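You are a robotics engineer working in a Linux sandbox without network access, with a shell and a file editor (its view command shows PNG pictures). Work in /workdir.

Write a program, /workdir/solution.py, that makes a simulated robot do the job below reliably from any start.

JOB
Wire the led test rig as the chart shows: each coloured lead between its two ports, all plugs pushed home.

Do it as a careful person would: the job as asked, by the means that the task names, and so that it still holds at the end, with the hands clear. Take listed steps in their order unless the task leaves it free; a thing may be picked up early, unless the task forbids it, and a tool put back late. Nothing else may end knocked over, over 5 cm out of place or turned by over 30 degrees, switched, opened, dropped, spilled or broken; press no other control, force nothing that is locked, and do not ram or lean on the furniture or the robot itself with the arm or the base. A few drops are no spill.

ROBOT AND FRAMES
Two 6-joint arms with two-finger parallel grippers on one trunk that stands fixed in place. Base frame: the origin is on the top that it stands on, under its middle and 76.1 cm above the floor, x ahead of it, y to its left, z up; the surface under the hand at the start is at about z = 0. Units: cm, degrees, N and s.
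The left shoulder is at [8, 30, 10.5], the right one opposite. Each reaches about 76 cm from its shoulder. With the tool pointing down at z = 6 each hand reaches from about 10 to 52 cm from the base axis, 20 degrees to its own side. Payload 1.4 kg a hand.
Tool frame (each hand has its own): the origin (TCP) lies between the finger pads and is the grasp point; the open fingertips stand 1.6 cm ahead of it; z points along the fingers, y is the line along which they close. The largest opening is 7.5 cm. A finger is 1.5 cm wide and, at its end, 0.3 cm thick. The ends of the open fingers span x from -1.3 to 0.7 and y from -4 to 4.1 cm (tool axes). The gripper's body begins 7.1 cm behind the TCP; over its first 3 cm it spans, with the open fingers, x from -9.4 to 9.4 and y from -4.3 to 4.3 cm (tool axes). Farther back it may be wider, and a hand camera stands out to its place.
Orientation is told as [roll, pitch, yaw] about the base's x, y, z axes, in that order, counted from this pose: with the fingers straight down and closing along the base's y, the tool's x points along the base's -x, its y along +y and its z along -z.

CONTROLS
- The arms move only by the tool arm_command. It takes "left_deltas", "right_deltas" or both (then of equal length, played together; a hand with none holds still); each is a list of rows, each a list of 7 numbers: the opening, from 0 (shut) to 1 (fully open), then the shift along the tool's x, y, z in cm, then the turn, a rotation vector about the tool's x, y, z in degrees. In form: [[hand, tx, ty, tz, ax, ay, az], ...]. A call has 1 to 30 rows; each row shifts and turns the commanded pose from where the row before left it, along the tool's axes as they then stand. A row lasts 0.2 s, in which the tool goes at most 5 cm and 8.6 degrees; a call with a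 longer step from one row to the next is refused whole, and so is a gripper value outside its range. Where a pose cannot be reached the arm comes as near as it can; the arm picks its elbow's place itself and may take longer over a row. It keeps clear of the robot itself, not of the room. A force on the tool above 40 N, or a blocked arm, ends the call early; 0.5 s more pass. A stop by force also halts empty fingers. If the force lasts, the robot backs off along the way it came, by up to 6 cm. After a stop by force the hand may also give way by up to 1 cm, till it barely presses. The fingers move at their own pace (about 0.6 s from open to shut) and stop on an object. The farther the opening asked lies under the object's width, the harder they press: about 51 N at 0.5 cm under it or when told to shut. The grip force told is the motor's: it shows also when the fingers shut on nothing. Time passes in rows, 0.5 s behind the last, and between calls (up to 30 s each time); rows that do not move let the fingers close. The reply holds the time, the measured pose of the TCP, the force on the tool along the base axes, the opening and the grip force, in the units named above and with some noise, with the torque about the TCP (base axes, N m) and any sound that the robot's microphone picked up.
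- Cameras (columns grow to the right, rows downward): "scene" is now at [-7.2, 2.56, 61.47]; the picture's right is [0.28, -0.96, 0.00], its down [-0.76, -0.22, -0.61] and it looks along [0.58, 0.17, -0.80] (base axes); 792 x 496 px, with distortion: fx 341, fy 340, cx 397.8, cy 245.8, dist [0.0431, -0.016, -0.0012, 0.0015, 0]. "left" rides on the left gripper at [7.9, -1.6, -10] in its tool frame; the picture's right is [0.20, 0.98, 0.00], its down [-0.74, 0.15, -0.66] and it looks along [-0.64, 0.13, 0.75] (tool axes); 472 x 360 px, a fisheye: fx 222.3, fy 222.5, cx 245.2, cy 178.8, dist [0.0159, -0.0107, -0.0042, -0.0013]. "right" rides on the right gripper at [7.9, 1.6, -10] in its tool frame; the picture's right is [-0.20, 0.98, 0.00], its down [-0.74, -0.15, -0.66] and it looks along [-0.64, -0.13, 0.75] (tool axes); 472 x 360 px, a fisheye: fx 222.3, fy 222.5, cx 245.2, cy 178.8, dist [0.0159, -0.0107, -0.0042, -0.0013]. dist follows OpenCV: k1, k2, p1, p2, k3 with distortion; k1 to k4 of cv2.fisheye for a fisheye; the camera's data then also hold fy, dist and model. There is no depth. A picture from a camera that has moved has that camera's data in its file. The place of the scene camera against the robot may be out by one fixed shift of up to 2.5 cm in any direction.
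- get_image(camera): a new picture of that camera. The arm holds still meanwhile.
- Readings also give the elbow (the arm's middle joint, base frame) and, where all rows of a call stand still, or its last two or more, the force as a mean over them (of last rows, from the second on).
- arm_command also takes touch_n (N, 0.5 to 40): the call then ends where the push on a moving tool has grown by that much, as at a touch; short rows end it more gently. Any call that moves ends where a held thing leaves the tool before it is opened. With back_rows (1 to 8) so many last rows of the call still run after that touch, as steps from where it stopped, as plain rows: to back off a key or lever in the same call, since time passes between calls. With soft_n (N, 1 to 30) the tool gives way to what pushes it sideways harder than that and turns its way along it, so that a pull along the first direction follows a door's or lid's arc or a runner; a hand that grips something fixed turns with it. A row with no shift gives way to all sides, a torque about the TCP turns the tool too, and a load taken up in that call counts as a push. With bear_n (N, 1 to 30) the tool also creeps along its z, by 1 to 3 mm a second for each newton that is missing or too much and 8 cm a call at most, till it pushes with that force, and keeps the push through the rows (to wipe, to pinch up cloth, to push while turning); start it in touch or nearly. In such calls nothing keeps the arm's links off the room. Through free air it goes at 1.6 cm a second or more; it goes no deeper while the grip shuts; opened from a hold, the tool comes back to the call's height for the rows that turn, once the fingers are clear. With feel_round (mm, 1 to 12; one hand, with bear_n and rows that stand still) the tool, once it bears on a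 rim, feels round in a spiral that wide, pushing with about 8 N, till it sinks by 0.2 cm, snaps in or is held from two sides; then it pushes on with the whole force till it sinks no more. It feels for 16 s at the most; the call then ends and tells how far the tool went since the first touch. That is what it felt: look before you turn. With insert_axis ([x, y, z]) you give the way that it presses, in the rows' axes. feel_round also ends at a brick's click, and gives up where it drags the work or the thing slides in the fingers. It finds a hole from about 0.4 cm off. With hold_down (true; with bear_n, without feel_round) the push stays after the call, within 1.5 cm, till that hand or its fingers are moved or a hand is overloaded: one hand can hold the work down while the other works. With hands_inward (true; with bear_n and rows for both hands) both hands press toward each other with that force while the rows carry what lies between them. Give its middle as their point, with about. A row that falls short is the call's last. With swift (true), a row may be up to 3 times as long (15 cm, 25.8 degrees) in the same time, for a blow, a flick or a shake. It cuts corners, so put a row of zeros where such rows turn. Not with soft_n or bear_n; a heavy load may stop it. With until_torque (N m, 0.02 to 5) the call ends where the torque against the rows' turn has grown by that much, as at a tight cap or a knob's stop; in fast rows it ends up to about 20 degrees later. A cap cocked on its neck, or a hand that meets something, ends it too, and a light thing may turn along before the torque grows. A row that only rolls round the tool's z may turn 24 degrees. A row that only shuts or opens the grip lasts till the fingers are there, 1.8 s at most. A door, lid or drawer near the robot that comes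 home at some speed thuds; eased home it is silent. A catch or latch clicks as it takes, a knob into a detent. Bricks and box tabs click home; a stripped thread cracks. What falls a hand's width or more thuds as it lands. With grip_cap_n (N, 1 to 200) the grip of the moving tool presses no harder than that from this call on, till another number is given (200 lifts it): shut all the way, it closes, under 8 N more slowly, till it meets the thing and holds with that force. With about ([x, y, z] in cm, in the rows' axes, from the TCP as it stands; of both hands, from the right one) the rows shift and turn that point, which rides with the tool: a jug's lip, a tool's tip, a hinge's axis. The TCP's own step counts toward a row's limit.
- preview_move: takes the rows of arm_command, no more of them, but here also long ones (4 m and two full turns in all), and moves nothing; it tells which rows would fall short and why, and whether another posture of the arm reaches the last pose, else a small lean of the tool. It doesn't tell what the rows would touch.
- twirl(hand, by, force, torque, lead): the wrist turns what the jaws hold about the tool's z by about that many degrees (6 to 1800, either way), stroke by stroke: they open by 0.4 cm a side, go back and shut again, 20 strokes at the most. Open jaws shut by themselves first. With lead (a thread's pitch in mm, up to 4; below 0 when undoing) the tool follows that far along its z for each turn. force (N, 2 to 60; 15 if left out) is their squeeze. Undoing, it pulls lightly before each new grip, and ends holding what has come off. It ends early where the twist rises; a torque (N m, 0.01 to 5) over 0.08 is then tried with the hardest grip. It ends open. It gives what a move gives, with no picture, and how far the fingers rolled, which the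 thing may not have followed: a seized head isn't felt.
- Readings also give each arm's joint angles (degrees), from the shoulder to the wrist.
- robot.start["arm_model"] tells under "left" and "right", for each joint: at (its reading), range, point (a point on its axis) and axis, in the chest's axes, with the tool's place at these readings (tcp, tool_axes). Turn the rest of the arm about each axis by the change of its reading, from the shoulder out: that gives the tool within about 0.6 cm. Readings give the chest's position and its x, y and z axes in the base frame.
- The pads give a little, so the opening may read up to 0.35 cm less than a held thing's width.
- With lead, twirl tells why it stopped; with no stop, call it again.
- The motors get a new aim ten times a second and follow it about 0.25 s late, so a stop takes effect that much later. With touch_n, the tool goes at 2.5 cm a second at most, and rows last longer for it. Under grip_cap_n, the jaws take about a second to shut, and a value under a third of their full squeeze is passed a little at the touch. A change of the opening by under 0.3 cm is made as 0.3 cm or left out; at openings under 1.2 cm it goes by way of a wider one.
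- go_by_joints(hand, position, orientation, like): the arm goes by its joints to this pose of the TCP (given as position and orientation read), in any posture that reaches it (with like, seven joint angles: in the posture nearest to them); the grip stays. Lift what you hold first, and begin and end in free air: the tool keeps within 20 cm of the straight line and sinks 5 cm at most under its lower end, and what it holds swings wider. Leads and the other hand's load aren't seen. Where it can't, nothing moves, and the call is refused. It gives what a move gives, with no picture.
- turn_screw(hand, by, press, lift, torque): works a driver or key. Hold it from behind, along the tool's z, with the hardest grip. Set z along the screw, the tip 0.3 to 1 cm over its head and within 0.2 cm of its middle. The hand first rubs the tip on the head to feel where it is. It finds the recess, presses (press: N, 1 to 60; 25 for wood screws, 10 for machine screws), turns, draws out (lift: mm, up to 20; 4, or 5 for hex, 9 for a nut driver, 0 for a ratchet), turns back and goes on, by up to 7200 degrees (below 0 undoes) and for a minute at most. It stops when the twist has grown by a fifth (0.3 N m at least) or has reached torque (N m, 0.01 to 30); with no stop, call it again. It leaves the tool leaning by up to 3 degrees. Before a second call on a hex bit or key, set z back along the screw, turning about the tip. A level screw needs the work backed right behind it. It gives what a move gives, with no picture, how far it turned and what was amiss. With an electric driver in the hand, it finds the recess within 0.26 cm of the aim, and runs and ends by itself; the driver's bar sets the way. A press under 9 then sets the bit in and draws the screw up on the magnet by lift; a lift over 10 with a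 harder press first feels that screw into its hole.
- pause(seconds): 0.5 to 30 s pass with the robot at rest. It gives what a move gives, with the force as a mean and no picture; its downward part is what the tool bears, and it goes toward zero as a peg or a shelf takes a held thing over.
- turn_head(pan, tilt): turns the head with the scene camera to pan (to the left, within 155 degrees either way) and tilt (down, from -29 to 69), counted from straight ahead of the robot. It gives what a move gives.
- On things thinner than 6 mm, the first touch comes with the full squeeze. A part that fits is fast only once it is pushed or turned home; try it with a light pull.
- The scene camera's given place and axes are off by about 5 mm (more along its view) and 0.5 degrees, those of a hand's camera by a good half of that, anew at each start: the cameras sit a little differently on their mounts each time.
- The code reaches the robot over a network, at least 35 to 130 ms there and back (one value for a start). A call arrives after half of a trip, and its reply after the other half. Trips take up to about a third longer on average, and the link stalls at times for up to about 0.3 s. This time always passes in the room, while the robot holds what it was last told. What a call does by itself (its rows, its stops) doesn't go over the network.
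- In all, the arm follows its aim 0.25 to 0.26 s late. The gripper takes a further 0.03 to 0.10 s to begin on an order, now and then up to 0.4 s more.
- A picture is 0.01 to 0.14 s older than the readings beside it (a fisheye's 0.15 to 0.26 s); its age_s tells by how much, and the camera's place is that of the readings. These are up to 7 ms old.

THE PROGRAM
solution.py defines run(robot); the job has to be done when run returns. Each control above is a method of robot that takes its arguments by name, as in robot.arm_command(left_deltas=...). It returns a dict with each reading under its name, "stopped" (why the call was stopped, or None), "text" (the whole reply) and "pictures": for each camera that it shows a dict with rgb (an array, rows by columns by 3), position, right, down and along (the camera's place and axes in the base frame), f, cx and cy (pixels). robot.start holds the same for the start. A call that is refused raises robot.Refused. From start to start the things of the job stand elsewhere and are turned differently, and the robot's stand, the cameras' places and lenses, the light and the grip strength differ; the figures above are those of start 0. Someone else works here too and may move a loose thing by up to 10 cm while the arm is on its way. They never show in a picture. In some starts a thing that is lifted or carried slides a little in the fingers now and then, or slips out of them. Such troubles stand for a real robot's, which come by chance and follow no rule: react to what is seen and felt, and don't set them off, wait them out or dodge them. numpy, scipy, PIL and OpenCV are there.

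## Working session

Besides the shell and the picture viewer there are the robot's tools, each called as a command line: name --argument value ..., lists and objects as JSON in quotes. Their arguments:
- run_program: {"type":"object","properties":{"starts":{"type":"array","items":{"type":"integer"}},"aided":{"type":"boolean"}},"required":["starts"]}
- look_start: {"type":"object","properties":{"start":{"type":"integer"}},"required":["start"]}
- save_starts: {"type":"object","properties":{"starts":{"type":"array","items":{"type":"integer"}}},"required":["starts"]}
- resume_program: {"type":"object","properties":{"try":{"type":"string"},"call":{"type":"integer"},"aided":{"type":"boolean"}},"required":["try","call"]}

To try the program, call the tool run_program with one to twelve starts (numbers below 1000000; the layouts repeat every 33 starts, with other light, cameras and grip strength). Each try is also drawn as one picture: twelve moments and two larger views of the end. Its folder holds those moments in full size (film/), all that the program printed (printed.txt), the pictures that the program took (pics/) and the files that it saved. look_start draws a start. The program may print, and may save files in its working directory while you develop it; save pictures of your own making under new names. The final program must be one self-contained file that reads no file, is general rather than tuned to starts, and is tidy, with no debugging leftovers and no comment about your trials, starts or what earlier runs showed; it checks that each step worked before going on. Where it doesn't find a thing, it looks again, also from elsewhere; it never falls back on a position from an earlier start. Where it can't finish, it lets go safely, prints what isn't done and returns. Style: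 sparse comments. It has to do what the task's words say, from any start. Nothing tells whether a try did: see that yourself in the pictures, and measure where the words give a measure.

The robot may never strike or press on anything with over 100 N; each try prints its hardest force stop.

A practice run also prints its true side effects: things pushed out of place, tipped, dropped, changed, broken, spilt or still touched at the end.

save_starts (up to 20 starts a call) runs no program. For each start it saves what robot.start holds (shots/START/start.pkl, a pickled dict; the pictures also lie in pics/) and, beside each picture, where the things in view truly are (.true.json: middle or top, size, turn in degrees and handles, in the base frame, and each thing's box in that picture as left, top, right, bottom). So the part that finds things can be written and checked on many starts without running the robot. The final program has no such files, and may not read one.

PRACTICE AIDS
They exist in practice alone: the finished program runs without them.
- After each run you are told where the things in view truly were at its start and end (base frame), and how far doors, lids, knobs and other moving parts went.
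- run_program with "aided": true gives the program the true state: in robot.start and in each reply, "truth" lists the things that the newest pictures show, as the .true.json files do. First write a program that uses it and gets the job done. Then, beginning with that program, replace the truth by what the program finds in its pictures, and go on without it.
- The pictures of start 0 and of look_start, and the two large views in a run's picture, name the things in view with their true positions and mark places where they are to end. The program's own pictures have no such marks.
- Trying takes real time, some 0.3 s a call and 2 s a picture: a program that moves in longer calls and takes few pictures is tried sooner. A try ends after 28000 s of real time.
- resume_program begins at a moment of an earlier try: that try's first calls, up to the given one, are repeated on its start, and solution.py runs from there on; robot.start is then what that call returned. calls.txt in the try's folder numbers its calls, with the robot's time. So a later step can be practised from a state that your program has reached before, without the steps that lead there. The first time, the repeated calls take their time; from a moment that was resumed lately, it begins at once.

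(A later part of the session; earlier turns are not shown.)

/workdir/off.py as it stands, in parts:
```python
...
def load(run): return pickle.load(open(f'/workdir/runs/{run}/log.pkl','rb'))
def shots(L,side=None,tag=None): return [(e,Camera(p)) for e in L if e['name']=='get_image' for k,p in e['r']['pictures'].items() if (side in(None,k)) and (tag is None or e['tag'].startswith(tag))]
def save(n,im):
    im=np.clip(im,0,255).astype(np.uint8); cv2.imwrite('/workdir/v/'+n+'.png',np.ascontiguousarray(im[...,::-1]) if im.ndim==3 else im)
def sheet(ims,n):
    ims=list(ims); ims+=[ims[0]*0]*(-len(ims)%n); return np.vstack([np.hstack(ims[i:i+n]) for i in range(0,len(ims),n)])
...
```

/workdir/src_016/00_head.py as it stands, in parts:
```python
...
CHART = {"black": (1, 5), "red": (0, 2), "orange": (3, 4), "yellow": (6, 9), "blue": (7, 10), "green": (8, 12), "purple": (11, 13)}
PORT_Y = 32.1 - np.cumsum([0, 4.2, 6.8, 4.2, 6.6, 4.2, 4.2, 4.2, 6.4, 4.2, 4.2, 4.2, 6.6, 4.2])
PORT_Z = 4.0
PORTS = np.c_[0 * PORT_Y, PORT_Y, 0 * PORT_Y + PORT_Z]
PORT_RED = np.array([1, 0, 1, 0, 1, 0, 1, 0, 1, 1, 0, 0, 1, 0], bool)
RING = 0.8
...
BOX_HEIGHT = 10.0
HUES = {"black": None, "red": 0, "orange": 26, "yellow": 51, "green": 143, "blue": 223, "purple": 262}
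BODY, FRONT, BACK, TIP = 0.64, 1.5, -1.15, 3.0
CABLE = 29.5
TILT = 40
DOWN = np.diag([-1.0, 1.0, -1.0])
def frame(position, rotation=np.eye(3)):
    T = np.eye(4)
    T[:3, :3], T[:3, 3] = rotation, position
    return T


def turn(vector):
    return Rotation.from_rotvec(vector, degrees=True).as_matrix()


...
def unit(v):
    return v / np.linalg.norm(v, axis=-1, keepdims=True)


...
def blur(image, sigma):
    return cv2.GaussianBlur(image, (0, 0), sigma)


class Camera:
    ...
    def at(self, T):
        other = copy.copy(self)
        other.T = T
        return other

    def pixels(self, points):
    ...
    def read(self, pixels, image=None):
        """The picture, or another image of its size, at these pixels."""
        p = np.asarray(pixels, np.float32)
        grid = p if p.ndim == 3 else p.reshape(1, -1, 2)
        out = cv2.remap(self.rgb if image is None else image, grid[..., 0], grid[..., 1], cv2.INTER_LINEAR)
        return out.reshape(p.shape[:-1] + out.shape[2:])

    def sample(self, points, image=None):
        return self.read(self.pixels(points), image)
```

```bash
cd /workdir; cat src/60_job.py; cat e10.py; cat dbg.py
```

```text
class Job:
    GRIP = np.array([1.05, 0, -1.08, 0, 0])
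    FINE = np.array([0.3, 0.06, 0.1, 2.0, 1.5, 1.5])
    HOME = 1.4
    SNAG = 14

    def __init__(self, robot):
        self.robot, self.face, self.filled, self.home = Link(robot), Face(), set(), set()
        self.arms = [Arm(self.robot, side) for side in ("left", "right")]
        self.shifts = dict.fromkeys(CHART, 0)

    def park(self, arm):
        arm.opening = 0
        arm.move(tool_frame([27, arm.sign * 36, 18], 40))
        arm.sync()

    def scene(self):
        return Camera(self.robot.get_image(camera="scene")["pictures"]["scene"])

    def survey(self):
        for arm in self.arms:
            arm.move(tool_frame([39, arm.sign * 29.5, 16], 8), tool_frame([34, arm.sign * 31, 18], 20), tool_frame([27, arm.sign * 36, 18], 40))
            arm.sync()
        self.robot.turn_head(pan=0, tilt=50)
        camera = self.scene()
        rig = find_rig(camera)[0]
        camera = camera.at(inv(rig) @ camera.T)
        self.eye = self.face.align(camera, camera.T, np.array([1.5, 1.5, 1.5, 0.4, 0.4, 0.4]))[0].T
        self.hands, cameras = [Hand(arm, rig, self.face) for arm in self.arms], []
        spread = np.array([1.5, 1.2, 1.2, 3.5, 3, 3])
        for hand in self.hands:
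            views = []
            for y in (8, 25):
                hand.go(frame([-8, hand.arm.sign * y, 12.5], turn([0, -20, 0])))
                guess = hand.snap()
                camera, _, marks = self.face.align(search_ports(guess, spread), guess.T, spread, reaches=(0.6, 0.4, 0.3))
                views.append((camera, hand.arm.q))
            hand.seat([camera for camera, _ in views])
            for camera, q in views:
                hand.correct(camera, q)
                cameras.append(camera)
            self.park(hand.arm)
        self.face.learn(cameras)

    def leads(self):
        """The ends of every lead, as far as they are in their ports or show on the table."""
        camera, leads = self.scene().at(self.eye), {}
        for colour, ports in CHART.items():
            ends = [seated(port) for port in ports if port in self.filled]
            if len(ends) < 2:
                found = [f for f in find_plugs(camera, colour) if not any(hand.hides(camera.T[:3, 3], f[0][:3]) for hand in self.hands)]
                note("loose", colour, *[np.r_[p[[0, 1, 3]], c] for p, c in found[:3]], cam=camera)
                ends += [tuple(plug) for plug, _ in found]
            if ends:
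                leads[colour] = tuple(ends[:2])
        return leads

    def over(self, plug, height, back=0, skew=0):
        """The hand's pose with its fingertips this high over the table, back from the plug's middle and turned against it."""
        heading = turn([0, 0, plug[3]])
        return frame(np.r_[plug[:2], plug[2] + height] - back * heading[:, 0], turn([0, 0, skew]) @ heading) @ inv(plug_frame(self.GRIP))

    def at_port(self, port, grip, depth, y=0, z=0):
        return frame(PORTS[port] + [depth - TIP, y, z]) @ inv(plug_frame(grip))

    def miss(self, hand, port, grip):
        return apply(hand.pose @ plug_frame(grip), [TIP, 0, 0]) - PORTS[port]

    def grasp_for(self, plug, goal):
        """The hand that takes the plug, how far back and how skew; at the cable only where the body can't be had."""
        ways = sorted(itertools.product((0, 0.6, 2.2, 3.2), (0, 20, -20, 45, -45)), key=lambda way: way[0] + abs(way[1]) / 25)
        for goals in ([goal], []):
            for back, skew in ways:
                low = self.over(plug, 0, back, skew)
                if (back > 1 or abs(skew) < 30) and clearance(low @ inv(Hand.LEVEL), self.filled) > 0.3:
                    ease = [hand.reaches(low, frame([0, 0, 10]) @ low, *goals) for hand in self.hands]
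                    if max(ease) > 3:
                        return self.hands[int(np.argmax(ease))], back, skew
        return None

    def sight(self, hand, colour, plug, back, skew):
        """Brings the hand down over the plug and measures how it lies. The fingers are shut, so that no cable gets between them."""
        hand.go(self.over(plug, 11, back, skew), self.over(plug, 6, back, skew))
        camera = hand.look(self.filled)
        far, clear = fit_plug(camera, likeness(camera, colour), np.array(plug), np.array([0.6, 0.6, 0, 6, 8]))
        note("pick", colour, 6, far, clear, hand.marks, back, skew, cam=camera, plug=far)
        if clear < 0.12:
            return None
        self.descend(hand, self.over(far, 2.2, back, skew))
        camera = hand.look(self.filled)
        like = likeness(camera, colour)
        rise = min(far[4], fit_plug(camera, like, far, np.array([0.3, 0.3, 0, 3, 6]))[0][4], key=abs)
        far[4] = np.clip(rise + 1.5, -15, 8) * (abs(rise + 0.5) > 3.5)
        near, clear = fit_plug(camera, like, far, np.array([0.3, 0.3, 0, 3, 0]))
        note("pick", colour, 2, near, clear, hand.marks, back, skew, rise, cam=camera, plug=near)
        return near if clear > 0.12 else None

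    def descend(self, hand, low):
        """Goes down between the cables that hang from the ports."""
        x, y = apply(low, [0.7, 0, 0])[:2]
        beside = min([y - PORT_Y[port] for port in self.filled] + [np.inf], key=abs)
        aside = np.sign(beside) * 2.1 - beside
        way = [frame([0, aside, 3.8]) @ low, frame([0, aside, -0.3]) @ low] if abs(beside) < 2.1 and x > -11 else []
        hand.go(*way, low, pace=2)

    def close_on(self, hand, plug, back=0, skew=0):
        """Takes the plug from just above it and tells how it lies in the hand."""
        arm, above = hand.arm, self.over(plug, 1.5, back, skew)
        hand.go(above, pace=2)
        arm.settle(hand.reading(above), np.zeros(3), np.array([0.3, 0.12, 0.3, 3, 3, 2]), 2)
        arm.grip(OPENING)
        hand.go(self.over(plug, -0.2, back, skew), pace=0.7)
        arm.grip(0)
        camera = hand.look(self.filled)
        grip = plug_of(inv(hand.pose) @ plug_frame(plug)) * [1, 0, 1, 0, 1]
        note("shut", grip, arm.width, arm.stopped, cam=camera, mount=hand.mount)
        return grip if (0.15 < arm.width < 1.3 if back > 1 else self.holds(hand)) else None

    def pick(self, hand, colour, plug, back, skew):
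        plug = self.sight(hand, colour, plug, back, skew)
        return None if plug is None else self.close_on(hand, plug, back, skew)

    def holds(self, hand):
        return 1.0 < hand.arm.width < 1.3

    def carry(self, hand, *poses):
        """Stops where the lead catches on something."""
        hand.go(*poses, pace=2.5, touch_n=self.SNAG)
        note("carry", hand.arm.stopped, hand.arm.width, hand.arm.force)
        return not hand.arm.stopped

    def lifted(self, hand):
        here = hand.pose
        return here @ frame([-1, 0, 0.3]), here @ frame([-2, 0, 1.5]), frame([0, 0, 6.5]) @ here @ frame([-2, 0, 0])

    def leave(self, hand):
        if hand.arm.opening < OPENING:
            hand.arm.grip(OPENING)
        here = hand.pose
        hand.go(here @ frame([-0.5, 0, 2.5]), frame([0, 0, 13.5 - here[2, 3]]) @ here @ frame([-1.5, 0, 0]), pace=2)
        self.park(hand.arm)

    def put(self, hand, spot, grip):
        low = frame(spot[:3], turn([0, 0, spot[3]])) @ inv(frame(grip[:3]))
        self.carry(hand, frame([0, 0, max(hand.pose[2, 3] - low[2, 3], 2)]) @ low, low)

    def say(self, tag, hand, colour, port, grip, **more):
        P = hand.pose @ plug_frame(grip)
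        note(tag, colour, port, self.miss(hand, port, grip), plug_of(P)[3:], "true", true_plug(colour, apply(hand.rig, P[:3, 3])), "F", hand.arm.force, hand.marks, **more)

    def aim(self, hand, colour, port, grip, start):
        """Brings the pin's tip to this place before the port."""
        tip = apply(hand.LEVEL @ plug_frame(grip), [TIP, 0, 0])
        hand.look(self.filled | {port})
        hand.go(self.at_port(port, grip, *start), pace=1)
        for _ in range(3):
            self.say("aim", hand, colour, port, grip, cam=hand.look(self.filled | {port}), mount=hand.mount)
            if np.all(np.abs(self.miss(hand, port, grip) - start) < [0.4, 0.1, 0.15]):
                break
            hand.arm.settle(hand.reading(self.at_port(port, grip, *start)), tip, self.FINE, 2)

    def push(self, hand, colour, port, grip, moves=True):
        """Pushes ever harder along the port's axis till the plug snaps home; tells whether it went in at all."""
        arm, tip = hand.arm, apply(hand.LEVEL @ plug_frame(grip), [TIP, 0, 0])
        snaps, start = self.robot.sounds.count("snap"), self.miss(hand, port, grip)
        rest, strain = arm.aims([hand.reading(self.at_port(port, grip, self.HOME))], 3)[-1], arm.strain(tip, hand.rig[:3, 0])
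        for force in (6, 12, 17, 22, 27, 32):
            arm.play([rest + force * strain] * 2)
            self.say("push%d" % force, hand, colour, port, grip)
            note("lead", arm.stopped, self.robot.sounds.count("snap") > snaps)
            went = self.miss(hand, port, grip) - start
            inside = np.abs(went[1:]).max() < 1.2 and (force != 12 or went[0] > 0.55 or not moves)
            if self.robot.sounds.count("snap") > snaps:
                self.home.add(port)
            if port in self.home or not inside:
                break
        arm.play(list(np.linspace(arm.aim, arm.q, 4)[1:]))
        self.say("eased", hand, colour, port, grip)
        return port in self.home or inside

    def insert(self, hand, colour, port, grip):
        """Sets the pin on the ring above the hole and presses on, so that it slides down till it drops in."""
        drift = 0
        for aside, above in ((0, 0.4), (0, 0.3), (0.2, 0.7), (-0.2, 0.7)):
            self.aim(hand, colour, port, grip, (-0.8, aside - drift, above))
            start = self.miss(hand, port, grip)
            hand.go(self.at_port(port, grip, self.HOME, aside - drift, above), pace=0.2)
            self.say("swept", hand, colour, port, grip)
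            end = self.miss(hand, port, grip)
            if not self.holds(hand):
                break
            if abs(end[1]) < 0.35 and abs(end[2]) < 0.45 and self.push(hand, colour, port, grip):
                return True
            drift = (end[1] - start[1]) * start[2] / max(start[2] - end[2], start[2], 0.1)
            hand.go(frame([-1.5, 0, 0]) @ hand.pose, self.at_port(port, grip, -1.8), pace=1)
        return False

    def press(self, colour, port):
        """Takes hold of a plug that sits in its port and pushes it home."""
        plug = np.array(seated(port)) - [0.4, 0, 0, 0, 0]
        hand = max(self.hands, key=lambda hand: hand.reaches(self.over(plug, 0)))
        note("press", colour, port)
        hand.go(self.over(plug, 8), self.over(plug, 3))
        hand.look(self.filled)
        grip = self.close_on(hand, plug)
        if grip is not None:
            self.push(hand, colour, port, grip, moves=False)
        self.leave(hand)

    def lane(self, colour, plug, leads, steps=()):
        """A place near the plug where it can wait, clear of the cables that lie there before its turn comes."""
        curves = [course(ends) for other, ends in leads.items() if other != colour]
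        curves += [course((end,))[:8] for end in leads[colour] if end != plug]
        for other, moved, _, after in steps:
            if (other, moved[1]) == (colour, plug[1]):
                break
            curves.append(course(after[other])[:12 if other == colour else None])
        return min([(-7, y, BODY, 0, 0) for y in np.clip(plug[1] + np.arange(-9, 9.1, 0.5), -38, 38)],
                   key=lambda spot: sum(cover(curve, spot) for curve in curves) + 0.02 * abs(spot[1] - plug[1])
                   + sum(0.4 * ((PORT_Y[port] - spot[1]) * (PORT_Y[port] - plug[1]) < 0) for port in self.filled))

    def shift(self, colour, plug, spot):
        note("shift", colour, np.array(plug), np.array(spot))
        self.shifts[colour] += 1
        grasp = self.grasp_for(plug, self.over(spot, 0))
        if grasp:
            hand = grasp[0]
            grip = self.pick(hand, colour, plug, *grasp[1:])
            if grip is not None and self.carry(hand, *self.lifted(hand)[:2]):
                self.put(hand, spot, grip)
            self.leave(hand)

    def wire(self, colour, plug, port, leads, steps):
        note("wire", colour, np.array(plug), port)
        goal = self.at_port(port, self.GRIP, self.HOME)
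        grasp = self.grasp_for(plug, goal)
        if grasp is None:
            note("no grasp")
            return
        hand, back, skew = grasp
        if back > 1 or hand.reaches(goal) < 3:
            toward = np.clip(PORT_Y[port] - plug[1], -8, 8) * (hand.reaches(goal) < 3)
            return self.shift(colour, plug, self.lane(colour, (plug[0], plug[1] + toward, *plug[2:]), leads, steps))
        grip = self.pick(hand, colour, plug, back, skew)
        if grip is not None:
            lifted = self.lifted(hand)
            if not self.carry(hand, *lifted, self.at_port(port, grip, -2, z=3.5), self.at_port(port, grip, -2, z=0.3)):
                if self.holds(hand):
                    hand.go(frame([0, 0, lifted[-1][2, 3] - hand.pose[2, 3]]) @ hand.pose, *lifted[::-1], pace=2)
            elif self.insert(hand, colour, port, grip):
                self.filled.add(port)
            elif self.holds(hand):
                hand.go(frame([-2.5, 0, 0]) @ hand.pose, pace=1)
                self.put(hand, self.lane(colour, (-7, PORT_Y[port], BODY, 0, 0), leads), grip)
        self.leave(hand)

    def step(self):
        leads = self.leads()
        steps = plan(leads, self.filled)
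        if not steps:
            return False
        colour, plug, port, after = steps[0]
        curve = course(after[colour])
        threats = [(cover(curve[:12 if other == colour else None], end), other, end)
                   for other, ends in leads.items() for end in ends if end != plug and self.shifts[other] < 3]
        threat, other, end = max(threats, default=(0, None, None))
        if threat > 0.4:
            self.shift(other, end, self.lane(other, end, leads, steps))
        else:
            self.wire(colour, plug, port, leads, steps)
            if port in self.filled - self.home:
                self.press(colour, port)
        return True
def run(robot):
    robot=Spy(robot); SPY[0]=robot
    try:
        job=Job(robot); job.survey()
        for n in range(20):
            if len(job.filled)==14 or not job.step(): break
            note('filled',len(job.filled),job.robot.sounds.count('pop'))
        job.scene(); print(n,sorted(set(range(14))-job.home),'pops',job.robot.sounds.count('pop'))
    finally: robot.save()
import pickle, time
np.set_printoptions(precision=2, suppress=True, linewidth=200)
class Spy:
    def __init__(s, robot): s.r=robot; s.start=robot.start; s.Refused=robot.Refused; s.log=[]; s.n=0; s.last=dict(robot.start); s.tag=''
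    def __getattr__(s, name):
        f=getattr(s.r,name)
        def g(**kw):
            r=f(**kw); s.n+=1; s.last.update(r)
            if 'pictures' in r: pass
            s.log.append(dict(n=s.n,name=name,kw=kw,tag=s.tag,r={k:v for k,v in r.items() if k!='text' or r.get('stopped')}))
            return r
        return g
    def save(s): pickle.dump((s.start,s.log),open('log.pkl','wb'))
SPY=[None]
def fmt(v): return np.array2string(np.asarray(v),precision=2,suppress_small=True,max_line_width=300) if isinstance(v,(np.ndarray,np.floating,float)) else str(v)
def note(*a,**k):
    s=SPY[0]; open('notes.txt','a').write(f"{s.n} t{s.last['t']:.0f} "+' '.join(map(fmt,a))+'\n')
    if 'cam' in k: k['cam']=k['cam'].T
    s.log[-1].setdefault('notes',[]).append(a); s.log[-1].setdefault('more',{}).update(k)
def true_plug(colour,near):
    P=[t for t in SPY[0].last.get('truth',[]) if t['name']==colour+' test plug']
    if not P: return None
    t=min(P,key=lambda t:np.linalg.norm(np.array(t['centre'])-near)); return np.r_[t['centre'],t['yaw']+90,t.get('tilt',0)]
```

```bash
cd /workdir; cat s.py; cat sv.py; cat hv.py; cat off.py; ls; ls runs | tail -30
```

```text
import sys,re,glob
# one line per action: s.py run [from to]
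def nums(t): return [float(x) for x in re.findall(r'-?\d+\.?\d*',t)]
for run in sys.argv[1].split(','):
  for f in sorted(glob.glob(f'runs/{run}*/notes.txt' if '_' not in run else f'runs/{run}/notes.txt')):
    print('\n==',f.split('/')[1],end=''); bad=len(sys.argv)>2; rows=[]
    for l in open(f):
        w=l.split(); n,tag=w[0],w[2]; br=re.findall(r'\[(.*?)\]',l)
        if tag in('wire','shift','press','tug'):
            v=nums(br[0]) if br else None
            rows.append(f"{n} {tag} {w[3][:3]}"+(f" ({v[0]:.0f},{v[1]:.0f},{v[3]:.0f})" if v else '')+(f">{w[-1]}" if tag in('wire','press') else ">%.0f"%nums(br[1])[1]))
        elif not rows: continue
        elif tag=='pick':
            c=nums(l.split(']')[1]); r=nums(br[0])[4]
            if c[0]<.25: rows[-1]+=f" c{c[0]:.2f}"
            if w[4]=='2' and (r or c[2] or c[3]): rows[-1]+=f" r{r:.0f}b{c[2]:g}s{c[3]:g}"
        elif tag=='shut':
            x=nums(l.split(']')[1])[0]; g=nums(br[0])
            if not 1.1<x<1.2 or not .3<g[0]<1.4: rows[-1]+=f" W{x} gx{g[0]}"
        elif tag=='carry' and w[3]!='None': rows[-1]+=' SNAG'
        elif tag=='swept':
            v=nums(br[0]); rows[-1]+=' s' if abs(v[1])<.35 and abs(v[2])<.45 else f" S({v[1]:.1f},{v[2]:.1f})"
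        elif tag.startswith('push'): last=tag[4:]
        elif tag=='lead': snap=w[-1]=='True'
        elif tag=='eased': rows[-1]+=f" {last}{'!' if snap else '?'}"
        elif tag in('no','pop','lost','why'): rows[-1]+=' '+' '.join(w[2:])
        elif tag=='filled' and w[4]!='0': rows[-1]+=' pops'+w[4]
    ok=[r for r in rows if re.search(r'>\d+( r-?\d+b0s0)? s \d+!$',r)]
    print(' clean',len(ok),'of',len(rows),'t',w[1])
    for r in rows:
        if not bad or r not in ok: print(' ',r)
from off import *
# rectified scene views: sv.py run:n,n,n run:a-b ...  (nearest scene picture to each call number; 9999 = last)
ims=[]
for a in sys.argv[1:]:
    run,ns=a.split(':'); S,L=load(run); sc=shots(L,'scene'); eye=[e['more']['cam'] for e,c in sc if 'cam' in e.get('more',{})][0]
    if '-' in ns: lo,hi=map(int,ns.split('-')); pick=[s for s in sc if lo<=s[0]['n']<=hi]
    else: pick=[min(sc,key=lambda s:abs(s[0]['n']-int(n))) for n in ns.split(',')]
    for e,c in pick:
        y,x=np.meshgrid(np.arange(46,-42,-.18),np.arange(9,-29,-.18)); im=c.at(eye).sample(np.dstack([x,y,0*x+.4]))
        im=np.ascontiguousarray(255*np.clip(im/np.percentile(im,97),0,1)**.8)
        t=[' '.join(str(v) for v in a[:4] if isinstance(v,(str,int,np.integer))) for a in e.get('notes',[]) if a[0] in('wire','shift','tug','press')]
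        cv2.putText(im,f"{run[9:]}:{e['n']} "+' '.join(t),(5,205),0,.55,(0,0,0),2); ims.append(im)
save('b',sheet(ims,3))
from off import *
# hand pictures by call number: hv.py run:n,n,n run:n ...
ims=[]
for a in sys.argv[1:]:
    run,ns=a.split(':'); S,L=load(run)
    for n in map(int,ns.split(',')):
        e,c=min(shots(L),key=lambda s:abs(s[0]['n']-n))
        im=c.rgb[::-1,::-1] if c.fisheye else cv2.resize(c.rgb[170:400,190:600],(472,265))
        im=np.ascontiguousarray(np.pad(im,((0,360-im.shape[0]),(0,0),(0,0))))
        cv2.putText(im,f"{run[9:]}:{e['n']} "+' '.join(str(x) for a in e.get('notes',[])[:1] for x in a[:3] if isinstance(x,(str,int))),(5,20),0,.6,(255,255,0),2); ims.append(im)
save('b',sheet(ims,3))
import glob,pickle,types,sys
src=''.join(open(f).read() for f in sorted(glob.glob('/workdir/src/*.py')))
exec(compile(src,'sol','exec'))
np.set_printoptions(precision=2, suppress=True, linewidth=200)
def load(run): return pickle.load(open(f'/workdir/runs/{run}/log.pkl','rb'))
def shots(L,side=None,tag=None): return [(e,Camera(p)) for e in L if e['name']=='get_image' for k,p in e['r']['pictures'].items() if (side in(None,k)) and (tag is None or e['tag'].startswith(tag))]
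def save(n,im):
    im=np.clip(im,0,255).astype(np.uint8); cv2.imwrite('/workdir/v/'+n+'.png',np.ascontiguousarray(im[...,::-1]) if im.ndim==3 else im)
def sheet(ims,n):
    ims=list(ims); ims+=[ims[0]*0]*(-len(ims)%n); return np.vstack([np.hstack(ims[i:i+n]) for i in range(0,len(ims),n)])
def crop(rgb,u,v,r=70,s=3): return cv2.resize(cv2.getRectSubPix(np.clip(rgb,0,255).astype(np.uint8),(2*r,2*r),(float(u),float(v))),None,fx=s,fy=s,interpolation=cv2.INTER_CUBIC)
SP=np.array([1.5,1.2,1.2,3,3,3])
def survey(L,its=2):
    rig,_=find_rig(shots(L,'scene')[0][1]); F=Face()
    pri=[c.at(inv(rig)@c.T) for e,c in shots(L,None,'survey')]
    cams=[F.align(search_ports(c,SP),c.T,SP,reaches=(.6,.4,.3))[0] for c in pri]
    return rig,F,pri,cams
def tplugs(truth): return [(t['name'].split()[0],np.r_[t['centre'],t.get('yaw_deg',t.get('yaw',0))+90,0]) for t in truth if 'plug' in t['name']]
def draw(im,cam,plug,s=1,off=(0,0),col=(255,0,255)):
    P,_=outline(cam.T[:3,3],plug[None])
    for u in cam.pixels(P[0]): cv2.circle(im,tuple(int(v) for v in ((u-off+.5)*s-.5).round()),1,col,-1)
def plugcrop(cam,plug,r=35,s=4,extra=()):
    u=cam.pixels(plug[:3]).round(); im=crop(cam.rgb,u[0]-.5,u[1]-.5,r,s)
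    for p in extra: draw(im,cam,p,s,u-r,(0,255,255))
    draw(im,cam,plug,s,u-r); return im[::-1,::-1] if cam.fisheye else im
def data():
    D=pickle.load(open('/workdir/v/D.pkl','rb'))
    for d in D:
        c=Camera.__new__(Camera); c.__dict__=d['cam']; c.rgb=c.rgb.astype(np.float32); d['cam']=c
    return D
def truth_near(d,p):
    """true plug (rig z, rise) nearest to rig point p"""
    P=apply(d['read']@inv(d['cam'].T),p)
    t=min(d['truth'],key=lambda t:np.linalg.norm(np.array(t['centre'])[:2]-P[:2]))
    if np.linalg.norm(np.array(t['centre'])[:2]-P[:2])>3.5: return None
    return np.r_[t['centre'],t['yaw']+90,t.get('tilt',90)-90]
__pycache__
a10.py
a11.py
a12.py
a13.py
a6.py
a7.py
a8.py
a9.py
build.sh
cam.py
dbg.py
e1.py
e10.py
e2.py
e3.py
e4.py
e5.py
e6.py
e7.py
e8.py
e9.py
hv.py
kin.py
lint.py
mock.py
off.py
pics
pv.py
runs
s.py
shots
solution.py
src
src_013
src_016
start0
sv.py
t1.py
t10.py
t11.py
t12.py
t13.py
t14.py
t15.py
t16.py
t17.py
t18.py
t19.py
t2.py
t20.py
t21.py
t22.py
t3.py
t4.py
t5.py
t6.py
t7.py
t8.py
t9.py
v
xlib.py
010_start23
010_start30
010_start7
011_start0
011_start23
011_start30
011_start7
012_start0
012_start23
012_start30
012_start7
013_start0
013_start13
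013_start30
013_start7
014_start0
014_start13
014_start18
014_start21
014_start30
014_start7
015_start0
015_start7
016_start0
016_start13
016_start18
016_start30
016_start4
016_start7
017_start7
```

View /workdir/start0/pics/000_scene.png

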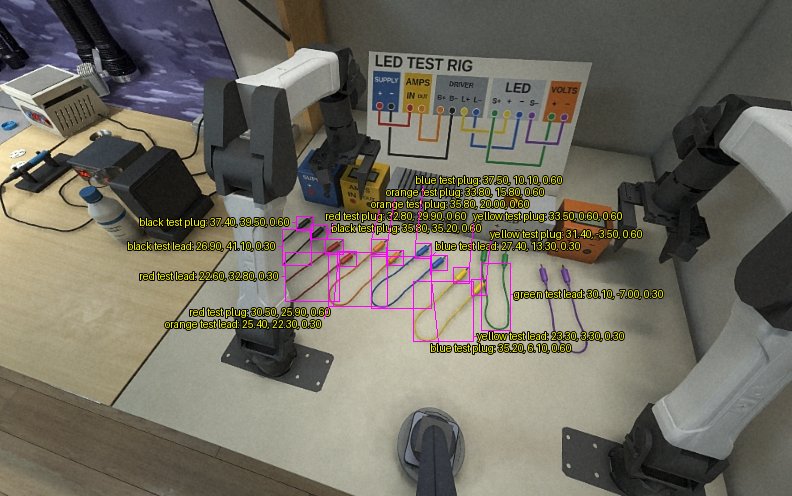

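```bash
cd /workdir; python3 s.py 016_start0,016_start13; python3 sv.py 016_start0:1-9999
```

```text
== 016_start0 clean 9 of 19 t t932
  19 shift bla (-9,27,-21)>36
  36 wire red (-12,22,-24)>2 s 17!
  67 wire bla (-8,32,-30)>1 s 17!
  94 wire red (-12,15,-42)>0 s 12!
  122 wire pur (-5,-29,13)>13 r-5b0s0 s 12? s 12? S(0.3,-0.8) s 32?
  181 press pur>13 22!
  198 wire ora (-9,12,-21)>3 s 12!
  229 wire ora (-10,7,-45)>4 S(-0.2,-0.7) s 17!
  265 wire pur (-6,-24,20)>11 s 17!
  291 wire gre (-4,-12,-0)>12 r-3b0s0 s 32?
  322 press gre>12 12!
  337 wire blu (-10,-2,-29)>7 s 12!
  362 wire yel (-17,-14,-44)>9 s 17!
  392 wire gre (-5,-18,32)>8 r-3b0s0 S(0.5,-0.1) s 17!
  426 wire blu (-4,3,7)>10 s 12? s 17!
  462 wire yel (-6,-5,36)>6 r-5b0s0 S(0.6,0.1) S(-0.4,0.0) S(1.1,0.6) S(-0.5,0.4)
  524 wire yel (-5,3,37)>6 s 17!
  550 wire bla (-6,36,56)>5 r-10b0s0 s 12? s 12? S(0.1,-0.5) S(-0.2,-0.8)
  608 wire bla (-7,6,-26)>5 s 17!

== 016_start13 clean 6 of 23 t t1117
  19 shift bla (-9,26,-12)>25 r-3b0s0
  35 wire bla (-8,31,-4)>1 s 12!
  63 shift pur (-7,-34,-6)>-36
  80 wire red (-11,16,4)>0 s 12!
  105 wire pur (-7,-29,2)>13 s 12!
  133 wire red (-9,22,-52)>2 s 12!
  160 wire gre (-12,-19,-5)>12 r-3b0s0 s 22!
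  190 wire ora (-12,11,-9)>3 W1.16 gx0.17 S(0.6,-1.7) S(0.9,-1.8) S(0.8,-1.4) s 12?
  264 wire ora (-6,17,-9)>3 S(-0.0,-0.8) S(-0.1,-0.8) s 17!
  307 wire ora (-12,6,-54)>4 S(-0.3,-0.5) s 17!
  343 wire blu (-9,-4,-2)>7 r-3b0s0 S(-0.5,-0.4) s 32?
  384 press blu>7 32!
  403 wire yel (-15,-13,7)>9 S(-0.3,-0.5) S(-0.5,-0.5) s 12!
  447 shift blu (-4,3,8)>6
  463 wire yel (-11,-4,56)>6 r-3b0s0 s 12? s 12? S(0.4,0.0) S(-0.4,0.1)
  532 wire yel (-7,1,38)>6 s 32?
  558 press yel>6 32?
  579 wire gre (-4,-24,45)>8 r-12b0s0 S(-1.0,-1.6) S(-0.8,-1.8) S(-0.2,-0.5) 12? S(-1.0,-1.4) SNAG
  653 wire gre (-6,-9,37)>8 r-13b0s0 S(0.4,-0.8) s 12? S(0.6,-0.3) s 12?
  715 wire gre (-8,-6,42)>8 r-9b0s0 s 32?
  747 press gre>8 12!
  762 wire pur (-3,-38,-9)>11 s 17!
  793 wire blu (-1,13,93)>10 no grasp
```

View /workdir/v/b.png

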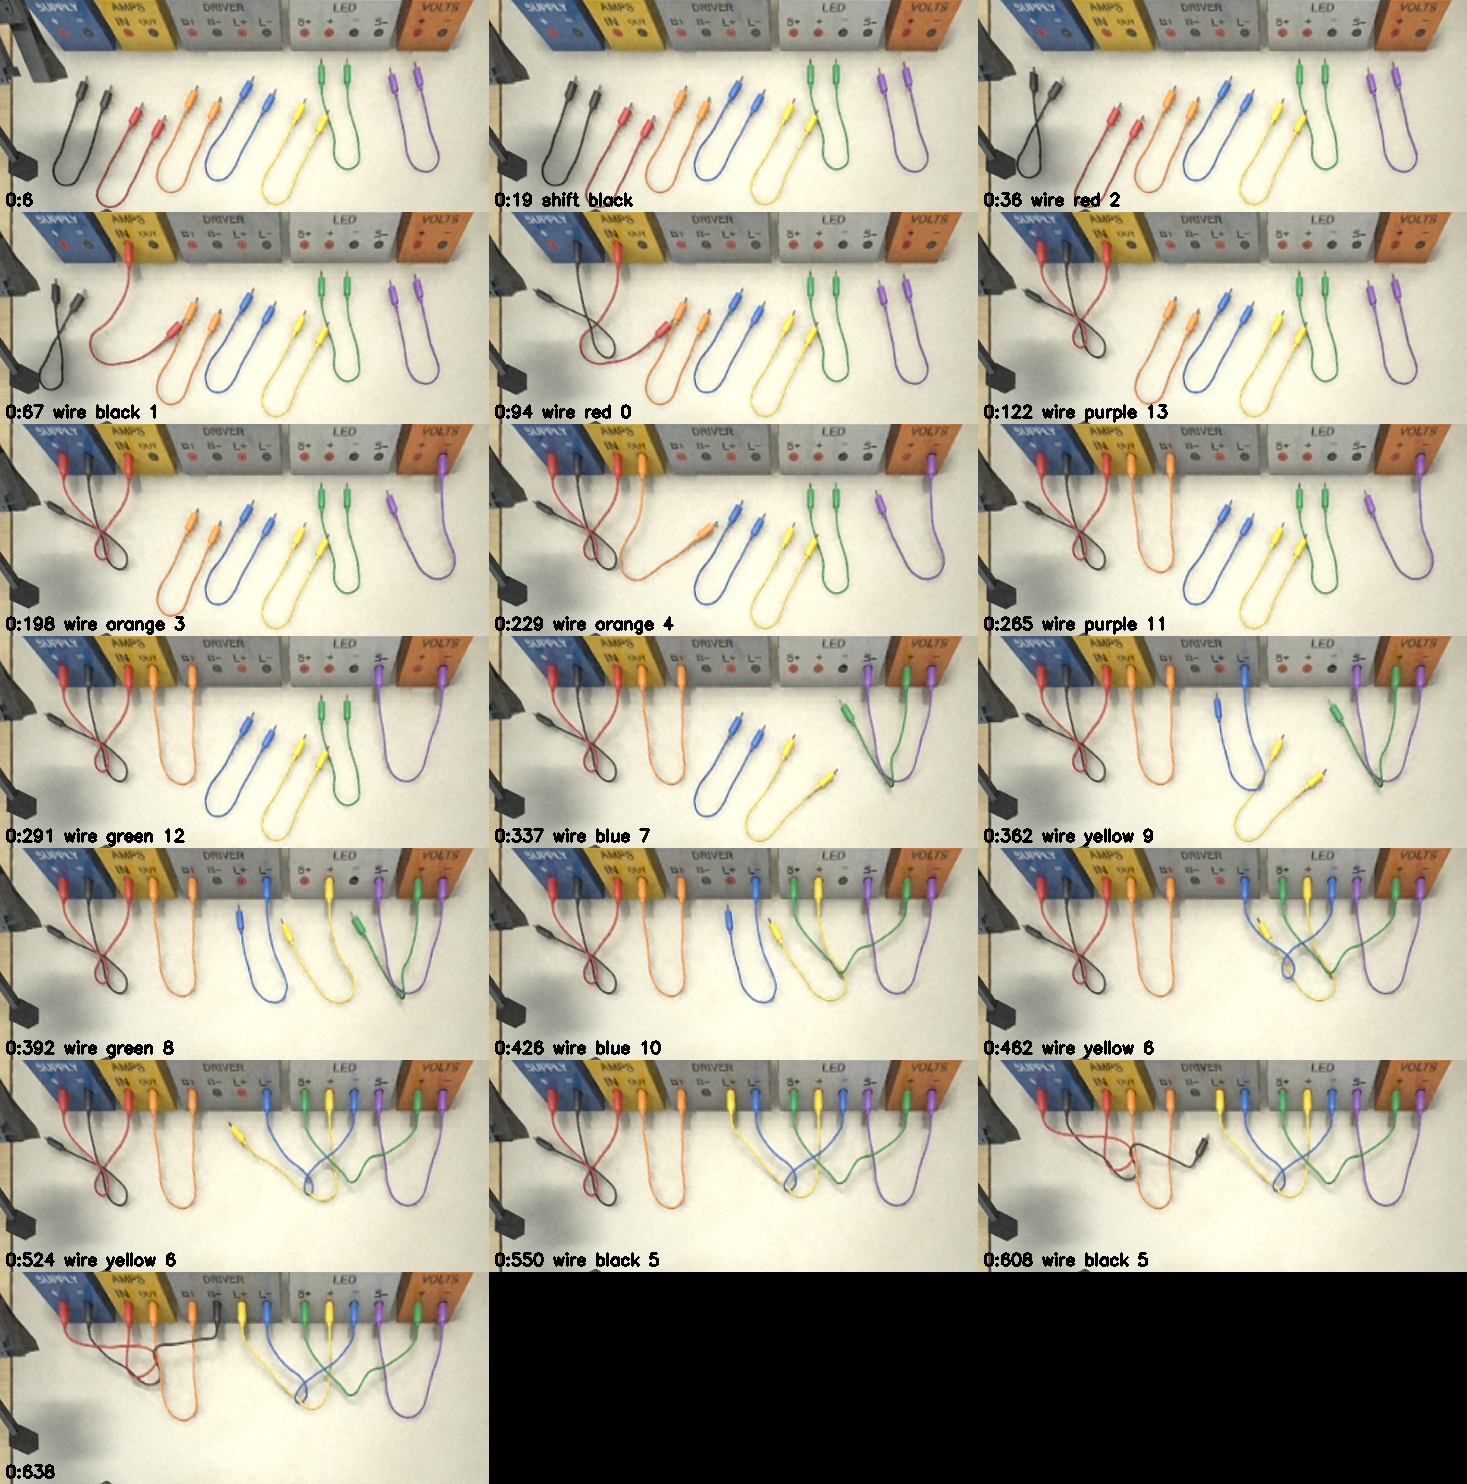

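```bash
cd /workdir; python3 - <<'E'
import re
p='src/00_head.py'; s=open(p).read()
s=s.replace('HUES = {"black": None, "red": 0, "orange": 26, "yellow": 51, "green": 143, "blue": 223, "purple": 262}',
 'HUES = {"red": (-2, 16), "orange": (26, 15), "yellow": (52, 15), "green": (135, 50), "blue": (215, 25), "purple": (272, 28)}')
s=s.replace('CABLE = 29.5\n','CABLE, STEP = 29.5, 0.7\n')
s=s.replace('PORT_RED =','PORT_COLOUR = {port: colour for colour, ports in CHART.items() for port in ports}\nPORT_RED =')
open(p,'w').write(s)
E
cat > src/40_plug.py <<'E'


def plug_axis(plugs):
    """A plug, or a piece of its cable, is told as x, y, z of its middle, its heading and its rise."""
    heading, rise = np.radians(plugs[..., 3]), np.radians(plugs[..., 4])
    return np.stack([np.cos(heading) * np.cos(rise), np.sin(heading) * np.cos(rise), np.sin(rise)], -1)


def plug_frame(plug):
    return frame(plug[:3], turn([0, 0, plug[3]]) @ turn([0, -plug[4], 0]))


def along_plug(plugs, distances):
    return plugs[:, None, :3] + np.array(distances)[:, None] * plug_axis(plugs)[:, None]


def flat(plug):
    return np.array([plug[0], plug[1], BODY, plug[3], 0])


def seated(port):
    return np.array([-FRONT, PORT_Y[port], PORT_Z, 0, 0])


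def outline(eye, plugs):
    """Points round the outline of each plug's body as seen from the eye, and the outward directions there."""
    centre, axis = plugs[:, None, :3], plug_axis(plugs)[:, None]
    toward = eye - centre
    toward = toward - np.sum(toward * axis, -1, keepdims=True) * axis
    distance = np.linalg.norm(toward, axis=-1, keepdims=True)
    edge = np.arccos(np.minimum(BODY / distance, 0.95))
    front, rear, side = np.linspace(-0.75, 0.75, 6), np.array([-0.8, -0.6, -0.4, 0.4, 0.6, 0.8]), np.repeat([-1, 1], 5)
    angle = np.concatenate([edge * side[:, None], edge * front[:, None], np.pi + (np.pi - edge) * rear[:, None]], 1)
    along = np.r_[np.tile(np.linspace(BACK + 0.2, FRONT - 0.2, 5), 2), FRONT + 0 * front, BACK + 0 * rear][:, None]
    radial = np.cos(angle) * toward / distance + np.sin(angle) * np.cross(axis, toward / distance)
    points = centre + along * axis + BODY * radial
    tangent = np.where((np.arange(len(along)) < len(side))[:, None], axis, np.cross(axis, radial))
    outward = unit(np.cross(tangent, points - eye))
    return points, outward * np.sign(np.sum(outward * (points - centre), -1, keepdims=True))


def climb(score, starts, spread, rounds=7):
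    """The best place near the starts, by ever finer random steps."""
    rng = np.random.default_rng(0)
    best = np.atleast_2d(starts)
    for n in range(rounds):
        tried = np.vstack([best, best[rng.integers(len(best), size=500)] + rng.normal(size=(500, len(spread))) * spread * 0.62 ** n])
        scores = score(tried, n)
        best = tried[np.argsort(-scores)[:12]]
    return best.mean(0), scores.max()


class View:
    """A placed picture with, for each pixel, how much it looks like each lead and like the bare table."""

    def __init__(self, camera):
        self.camera, self.eye = camera, camera.T[:3, 3]
        x, y = np.meshgrid(np.arange(-25, -1, 0.5), np.arange(-36, 36, 0.5))
        table = camera.sample(np.dstack([x, y, 0 * x])).reshape(-1, 3)
        white = np.median(table[table.min(1) >= 0.7 * np.percentile(table.min(1), 99)], 0) + 1
        hue, saturation, value = cv2.split(cv2.cvtColor(blur(camera.rgb, 0.6) / white, cv2.COLOR_RGB2HSV))
        vivid = saturation * value / (value + 0.05)
        self.bare = np.clip((0.4 - saturation) / 0.15, 0, 1) * np.clip((value - 0.35) / 0.2, 0, 1)
        self.like = {colour: np.clip(vivid / 0.6, 0, 1.2) * np.exp(-(((hue - middle + 180) % 360 - 180) / width) ** 4)
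                     for colour, (middle, width) in HUES.items()}
        self.like["black"] = np.clip(np.log(0.8 / (value + 0.02)) / 1.5, 0, 1.3) * np.clip((0.6 - vivid) / 0.25, 0, 1)

    def shows(self, colour, points):
        return self.camera.sample(points, self.like[colour])

    def contrast(self, colour, plugs, reach):
        """How clearly the colour falls off across each point of the plugs' outlines."""
        points, outward = outline(self.eye, plugs)
        step = outward * np.linalg.norm(points - self.eye, axis=-1, keepdims=True) * reach / self.camera.f[0]
        return self.shows(colour, points - step) - self.shows(colour, points + step)

    def ridge(self, colour, pieces):
        """How clearly a cable shows at each of these pieces."""
        points = along_plug(pieces, [-STEP / 3, STEP / 3]) * [1, 1, 0] + [0, 0, 0.25]
        across = 0.7 * np.cross(plug_axis(pieces), [0, 0, 1])[:, None]
        middle, left, right = (self.shows(colour, points + side * across).mean(1) for side in (0, 1, -1))
        return middle - (left + right) / 2

    def fit_plug(self, colour, guess, doubt):
        """The plug on the table near the guess whose outline fits best, and how well; doubt is along and across it."""
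        def plugs(steps):
            moved = guess + np.c_[steps[:, :3] @ turn([0, 0, guess[3]]).T, steps[:, 3:]]
            moved[:, 2] = BODY + FRONT * np.abs(plug_axis(moved)[:, 2])
            return moved

        def score(steps, n):
            far = np.sum((steps / (doubt + 1e-9)) ** 2, 1)
            return self.contrast(colour, plugs(steps), max(3.0 * 0.7 ** n, 1.0)).mean(1) - 0.01 * far
        step, clear = climb(score, np.zeros(5), doubt)
        return plugs(step[None])[0], clear

    def fit_cable(self, colour, guess):
        """The piece of cable beside the guess that shows best, and how clearly."""
        aside = np.linspace(-1, 1, 21)
        pieces = guess + np.outer(aside, np.r_[plug_frame(guess)[:3, 1], 0, 0])
        clear = self.ridge(colour, pieces) - 0.1 * aside ** 2
        return pieces[clear.argmax()], clear.max()

    def find_plugs(self, colour):
        """What may be a plug of this colour on the table, the clearest first, each with how clear it is."""
        around = np.array([[2.2 * np.cos(a), 2.2 * np.sin(a), -BODY] for a in np.radians(np.arange(0, 360, 15))])

        def score(plugs, n):
            def mean(distances):
                return np.minimum(self.shows(colour, along_plug(plugs, distances)), 0.8).mean(1)
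            edges = np.minimum(self.contrast(colour, plugs, max(2.0 * 0.8 ** n, 1.2)), 0.5)
            return (edges.mean(1) + 0.5 * np.min([part.mean(1) for part in np.split(edges, [5, 10, 16], 1)], 0)
                    + 0.3 * mean([-0.8, 0, 0.8]) + 0.3 * mean([-1.9, -2.4, -2.9]) - 0.3 * mean([2.0, 2.6, 3.2]))

        x, y = np.meshgrid(np.arange(-31, -0.5, 0.2), np.arange(-52, 52, 0.2))
        solid = cv2.morphologyEx(self.shows(colour, np.dstack([x, y, 0 * x + BODY])), cv2.MORPH_OPEN, np.ones((4, 4)))
        solid = blur(cv2.morphologyEx(solid, cv2.MORPH_TOPHAT, np.ones((15, 15))), 2)
        peaks = np.argwhere((solid == cv2.dilate(solid, np.ones((7, 7)))) & (solid > 0.2))
        found = []
        for i, j in sorted(peaks, key=lambda p: -solid[tuple(p)])[:30]:
            starts = np.array([[x[i, j], y[i, j], BODY, heading, 0] for heading in range(-180, 180, 15)])
            found.append(climb(score, starts, np.array([0.5, 0.5, 0, 10, 0]), 5))
        plugs = []
        for plug, clear in sorted(found, key=lambda f: -f[1]):
            clear -= max(0.5 - self.camera.sample(plug[:3] + around, self.bare).mean(), 0)
            if along_plug(plug[None], [BACK, TIP])[..., 0].max() < 0.8 and all(np.linalg.norm(plug[:2] - other[:2]) > 1.2 for other, _ in plugs):
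                plugs.append((plug, clear))
        return sorted(plugs, key=lambda f: -f[1])

    def trace(self, colour, plug):
        """The lead from this plug backward as far as it shows, a piece for each STEP."""
        paths = (flat(plug) - np.outer([0, STEP, 2 * STEP], np.r_[plug_axis(flat(plug)), 0, 0]))[None]
        scores, bends = np.zeros((1, 3)), np.linspace(-30, 30, 9)
        for _ in range(22):
            parent, bend = np.repeat(np.arange(len(paths)), len(bends)), np.tile(bends, len(paths))
            pieces = paths[parent, -1] + np.outer(bend, [0, 0, 0, 1, 0])
            pieces[:, :3] -= STEP * unit(plug_axis(pieces) + plug_axis(paths[parent, -1]))
            total = scores[parent, -1] + np.minimum(self.ridge(colour, pieces), 0.5) - 0.1 - (bend / 70) ** 2
            order = np.argsort(-total)
            cells = np.rint(pieces[order] / [0.2, 0.2, 1, 10, 1])
            keep = order[np.sort(np.unique(cells, axis=0, return_index=True)[1])[:150]]
            paths = np.concatenate([paths[parent[keep]], pieces[keep, None]], 1)
            scores = np.c_[scores[parent[keep]], total[keep]]
        best, last = np.unravel_index(scores.argmax(), scores.shape)
        return paths[best, :max(last + 1, 3)]

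    def things(self, colours, own=None):
        """An image of the leads of these colours; own is a colour and a traced part of its lead that is left out."""
        image = np.zeros_like(self.bare)
        for colour in colours:
            part = cv2.morphologyEx(self.like[colour], cv2.MORPH_TOPHAT, np.ones((15, 15)))
            if own and own[0] == colour:
                scale = self.camera.f[0] / np.linalg.norm(own[1][0, :3] - self.eye)
                for line, width in ((along_plug(own[1][:1], [BACK, FRONT])[0], 2.1), (own[1][:, :3] - [0, 0, 0.4], 1.3)):
                    cv2.polylines(part, [np.int32(self.camera.pixels(line) * 8)], False, 0, int(width * scale), shift=3)
            image = np.maximum(image, part)
        return image
E
cat > t23.py <<'E'
from off import *
# tracer and things map on logged scene pictures: t23.py run:n ...
ims=[]
for a in sys.argv[1:]:
    run,ns=a.split(':'); S,L=load(run); sc=shots(L,'scene'); eye=[e['more']['cam'] for e,c in sc if 'cam' in e.get('more',{})][0]
    for n in ns.split(','):
        e,c=min(sc,key=lambda s:abs(s[0]['n']-int(n))); c=c.at(eye); V=View(c); k=.12
        y,x=np.meshgrid(np.arange(46,-42,-k),np.arange(5,-29,-k)); P=np.dstack([x,y,0*x+.25]); im=c.sample(P)
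        im=np.ascontiguousarray(255*np.clip(im/np.percentile(im,97),0,1)**.8)
        th=np.dstack([255-255*np.clip(c.sample(P,V.things(CHART)),0,1)]*3)
        for col in CHART:
            for p,cl in V.find_plugs(col)[:2]:
                if cl<.4: continue
                for q in V.trace(col,p): cv2.circle(im,(int((46-q[1])/k+.5),int((5-q[0])/k+.5)),1,(255,0,255) if cl>.6 else (0,255,255),-1)
                cv2.putText(th,'%s%.2f'%(col[0],cl),(int((46-p[1])/k)-15,int((5-p[0])/k)),0,.4,(255,0,0),1)
        ims+=[im,th]
save('b',sheet(ims,2))
E
python3 t23.py 016_start0:36,462,608 016_start13:463,793
```

```text
(no output)
```

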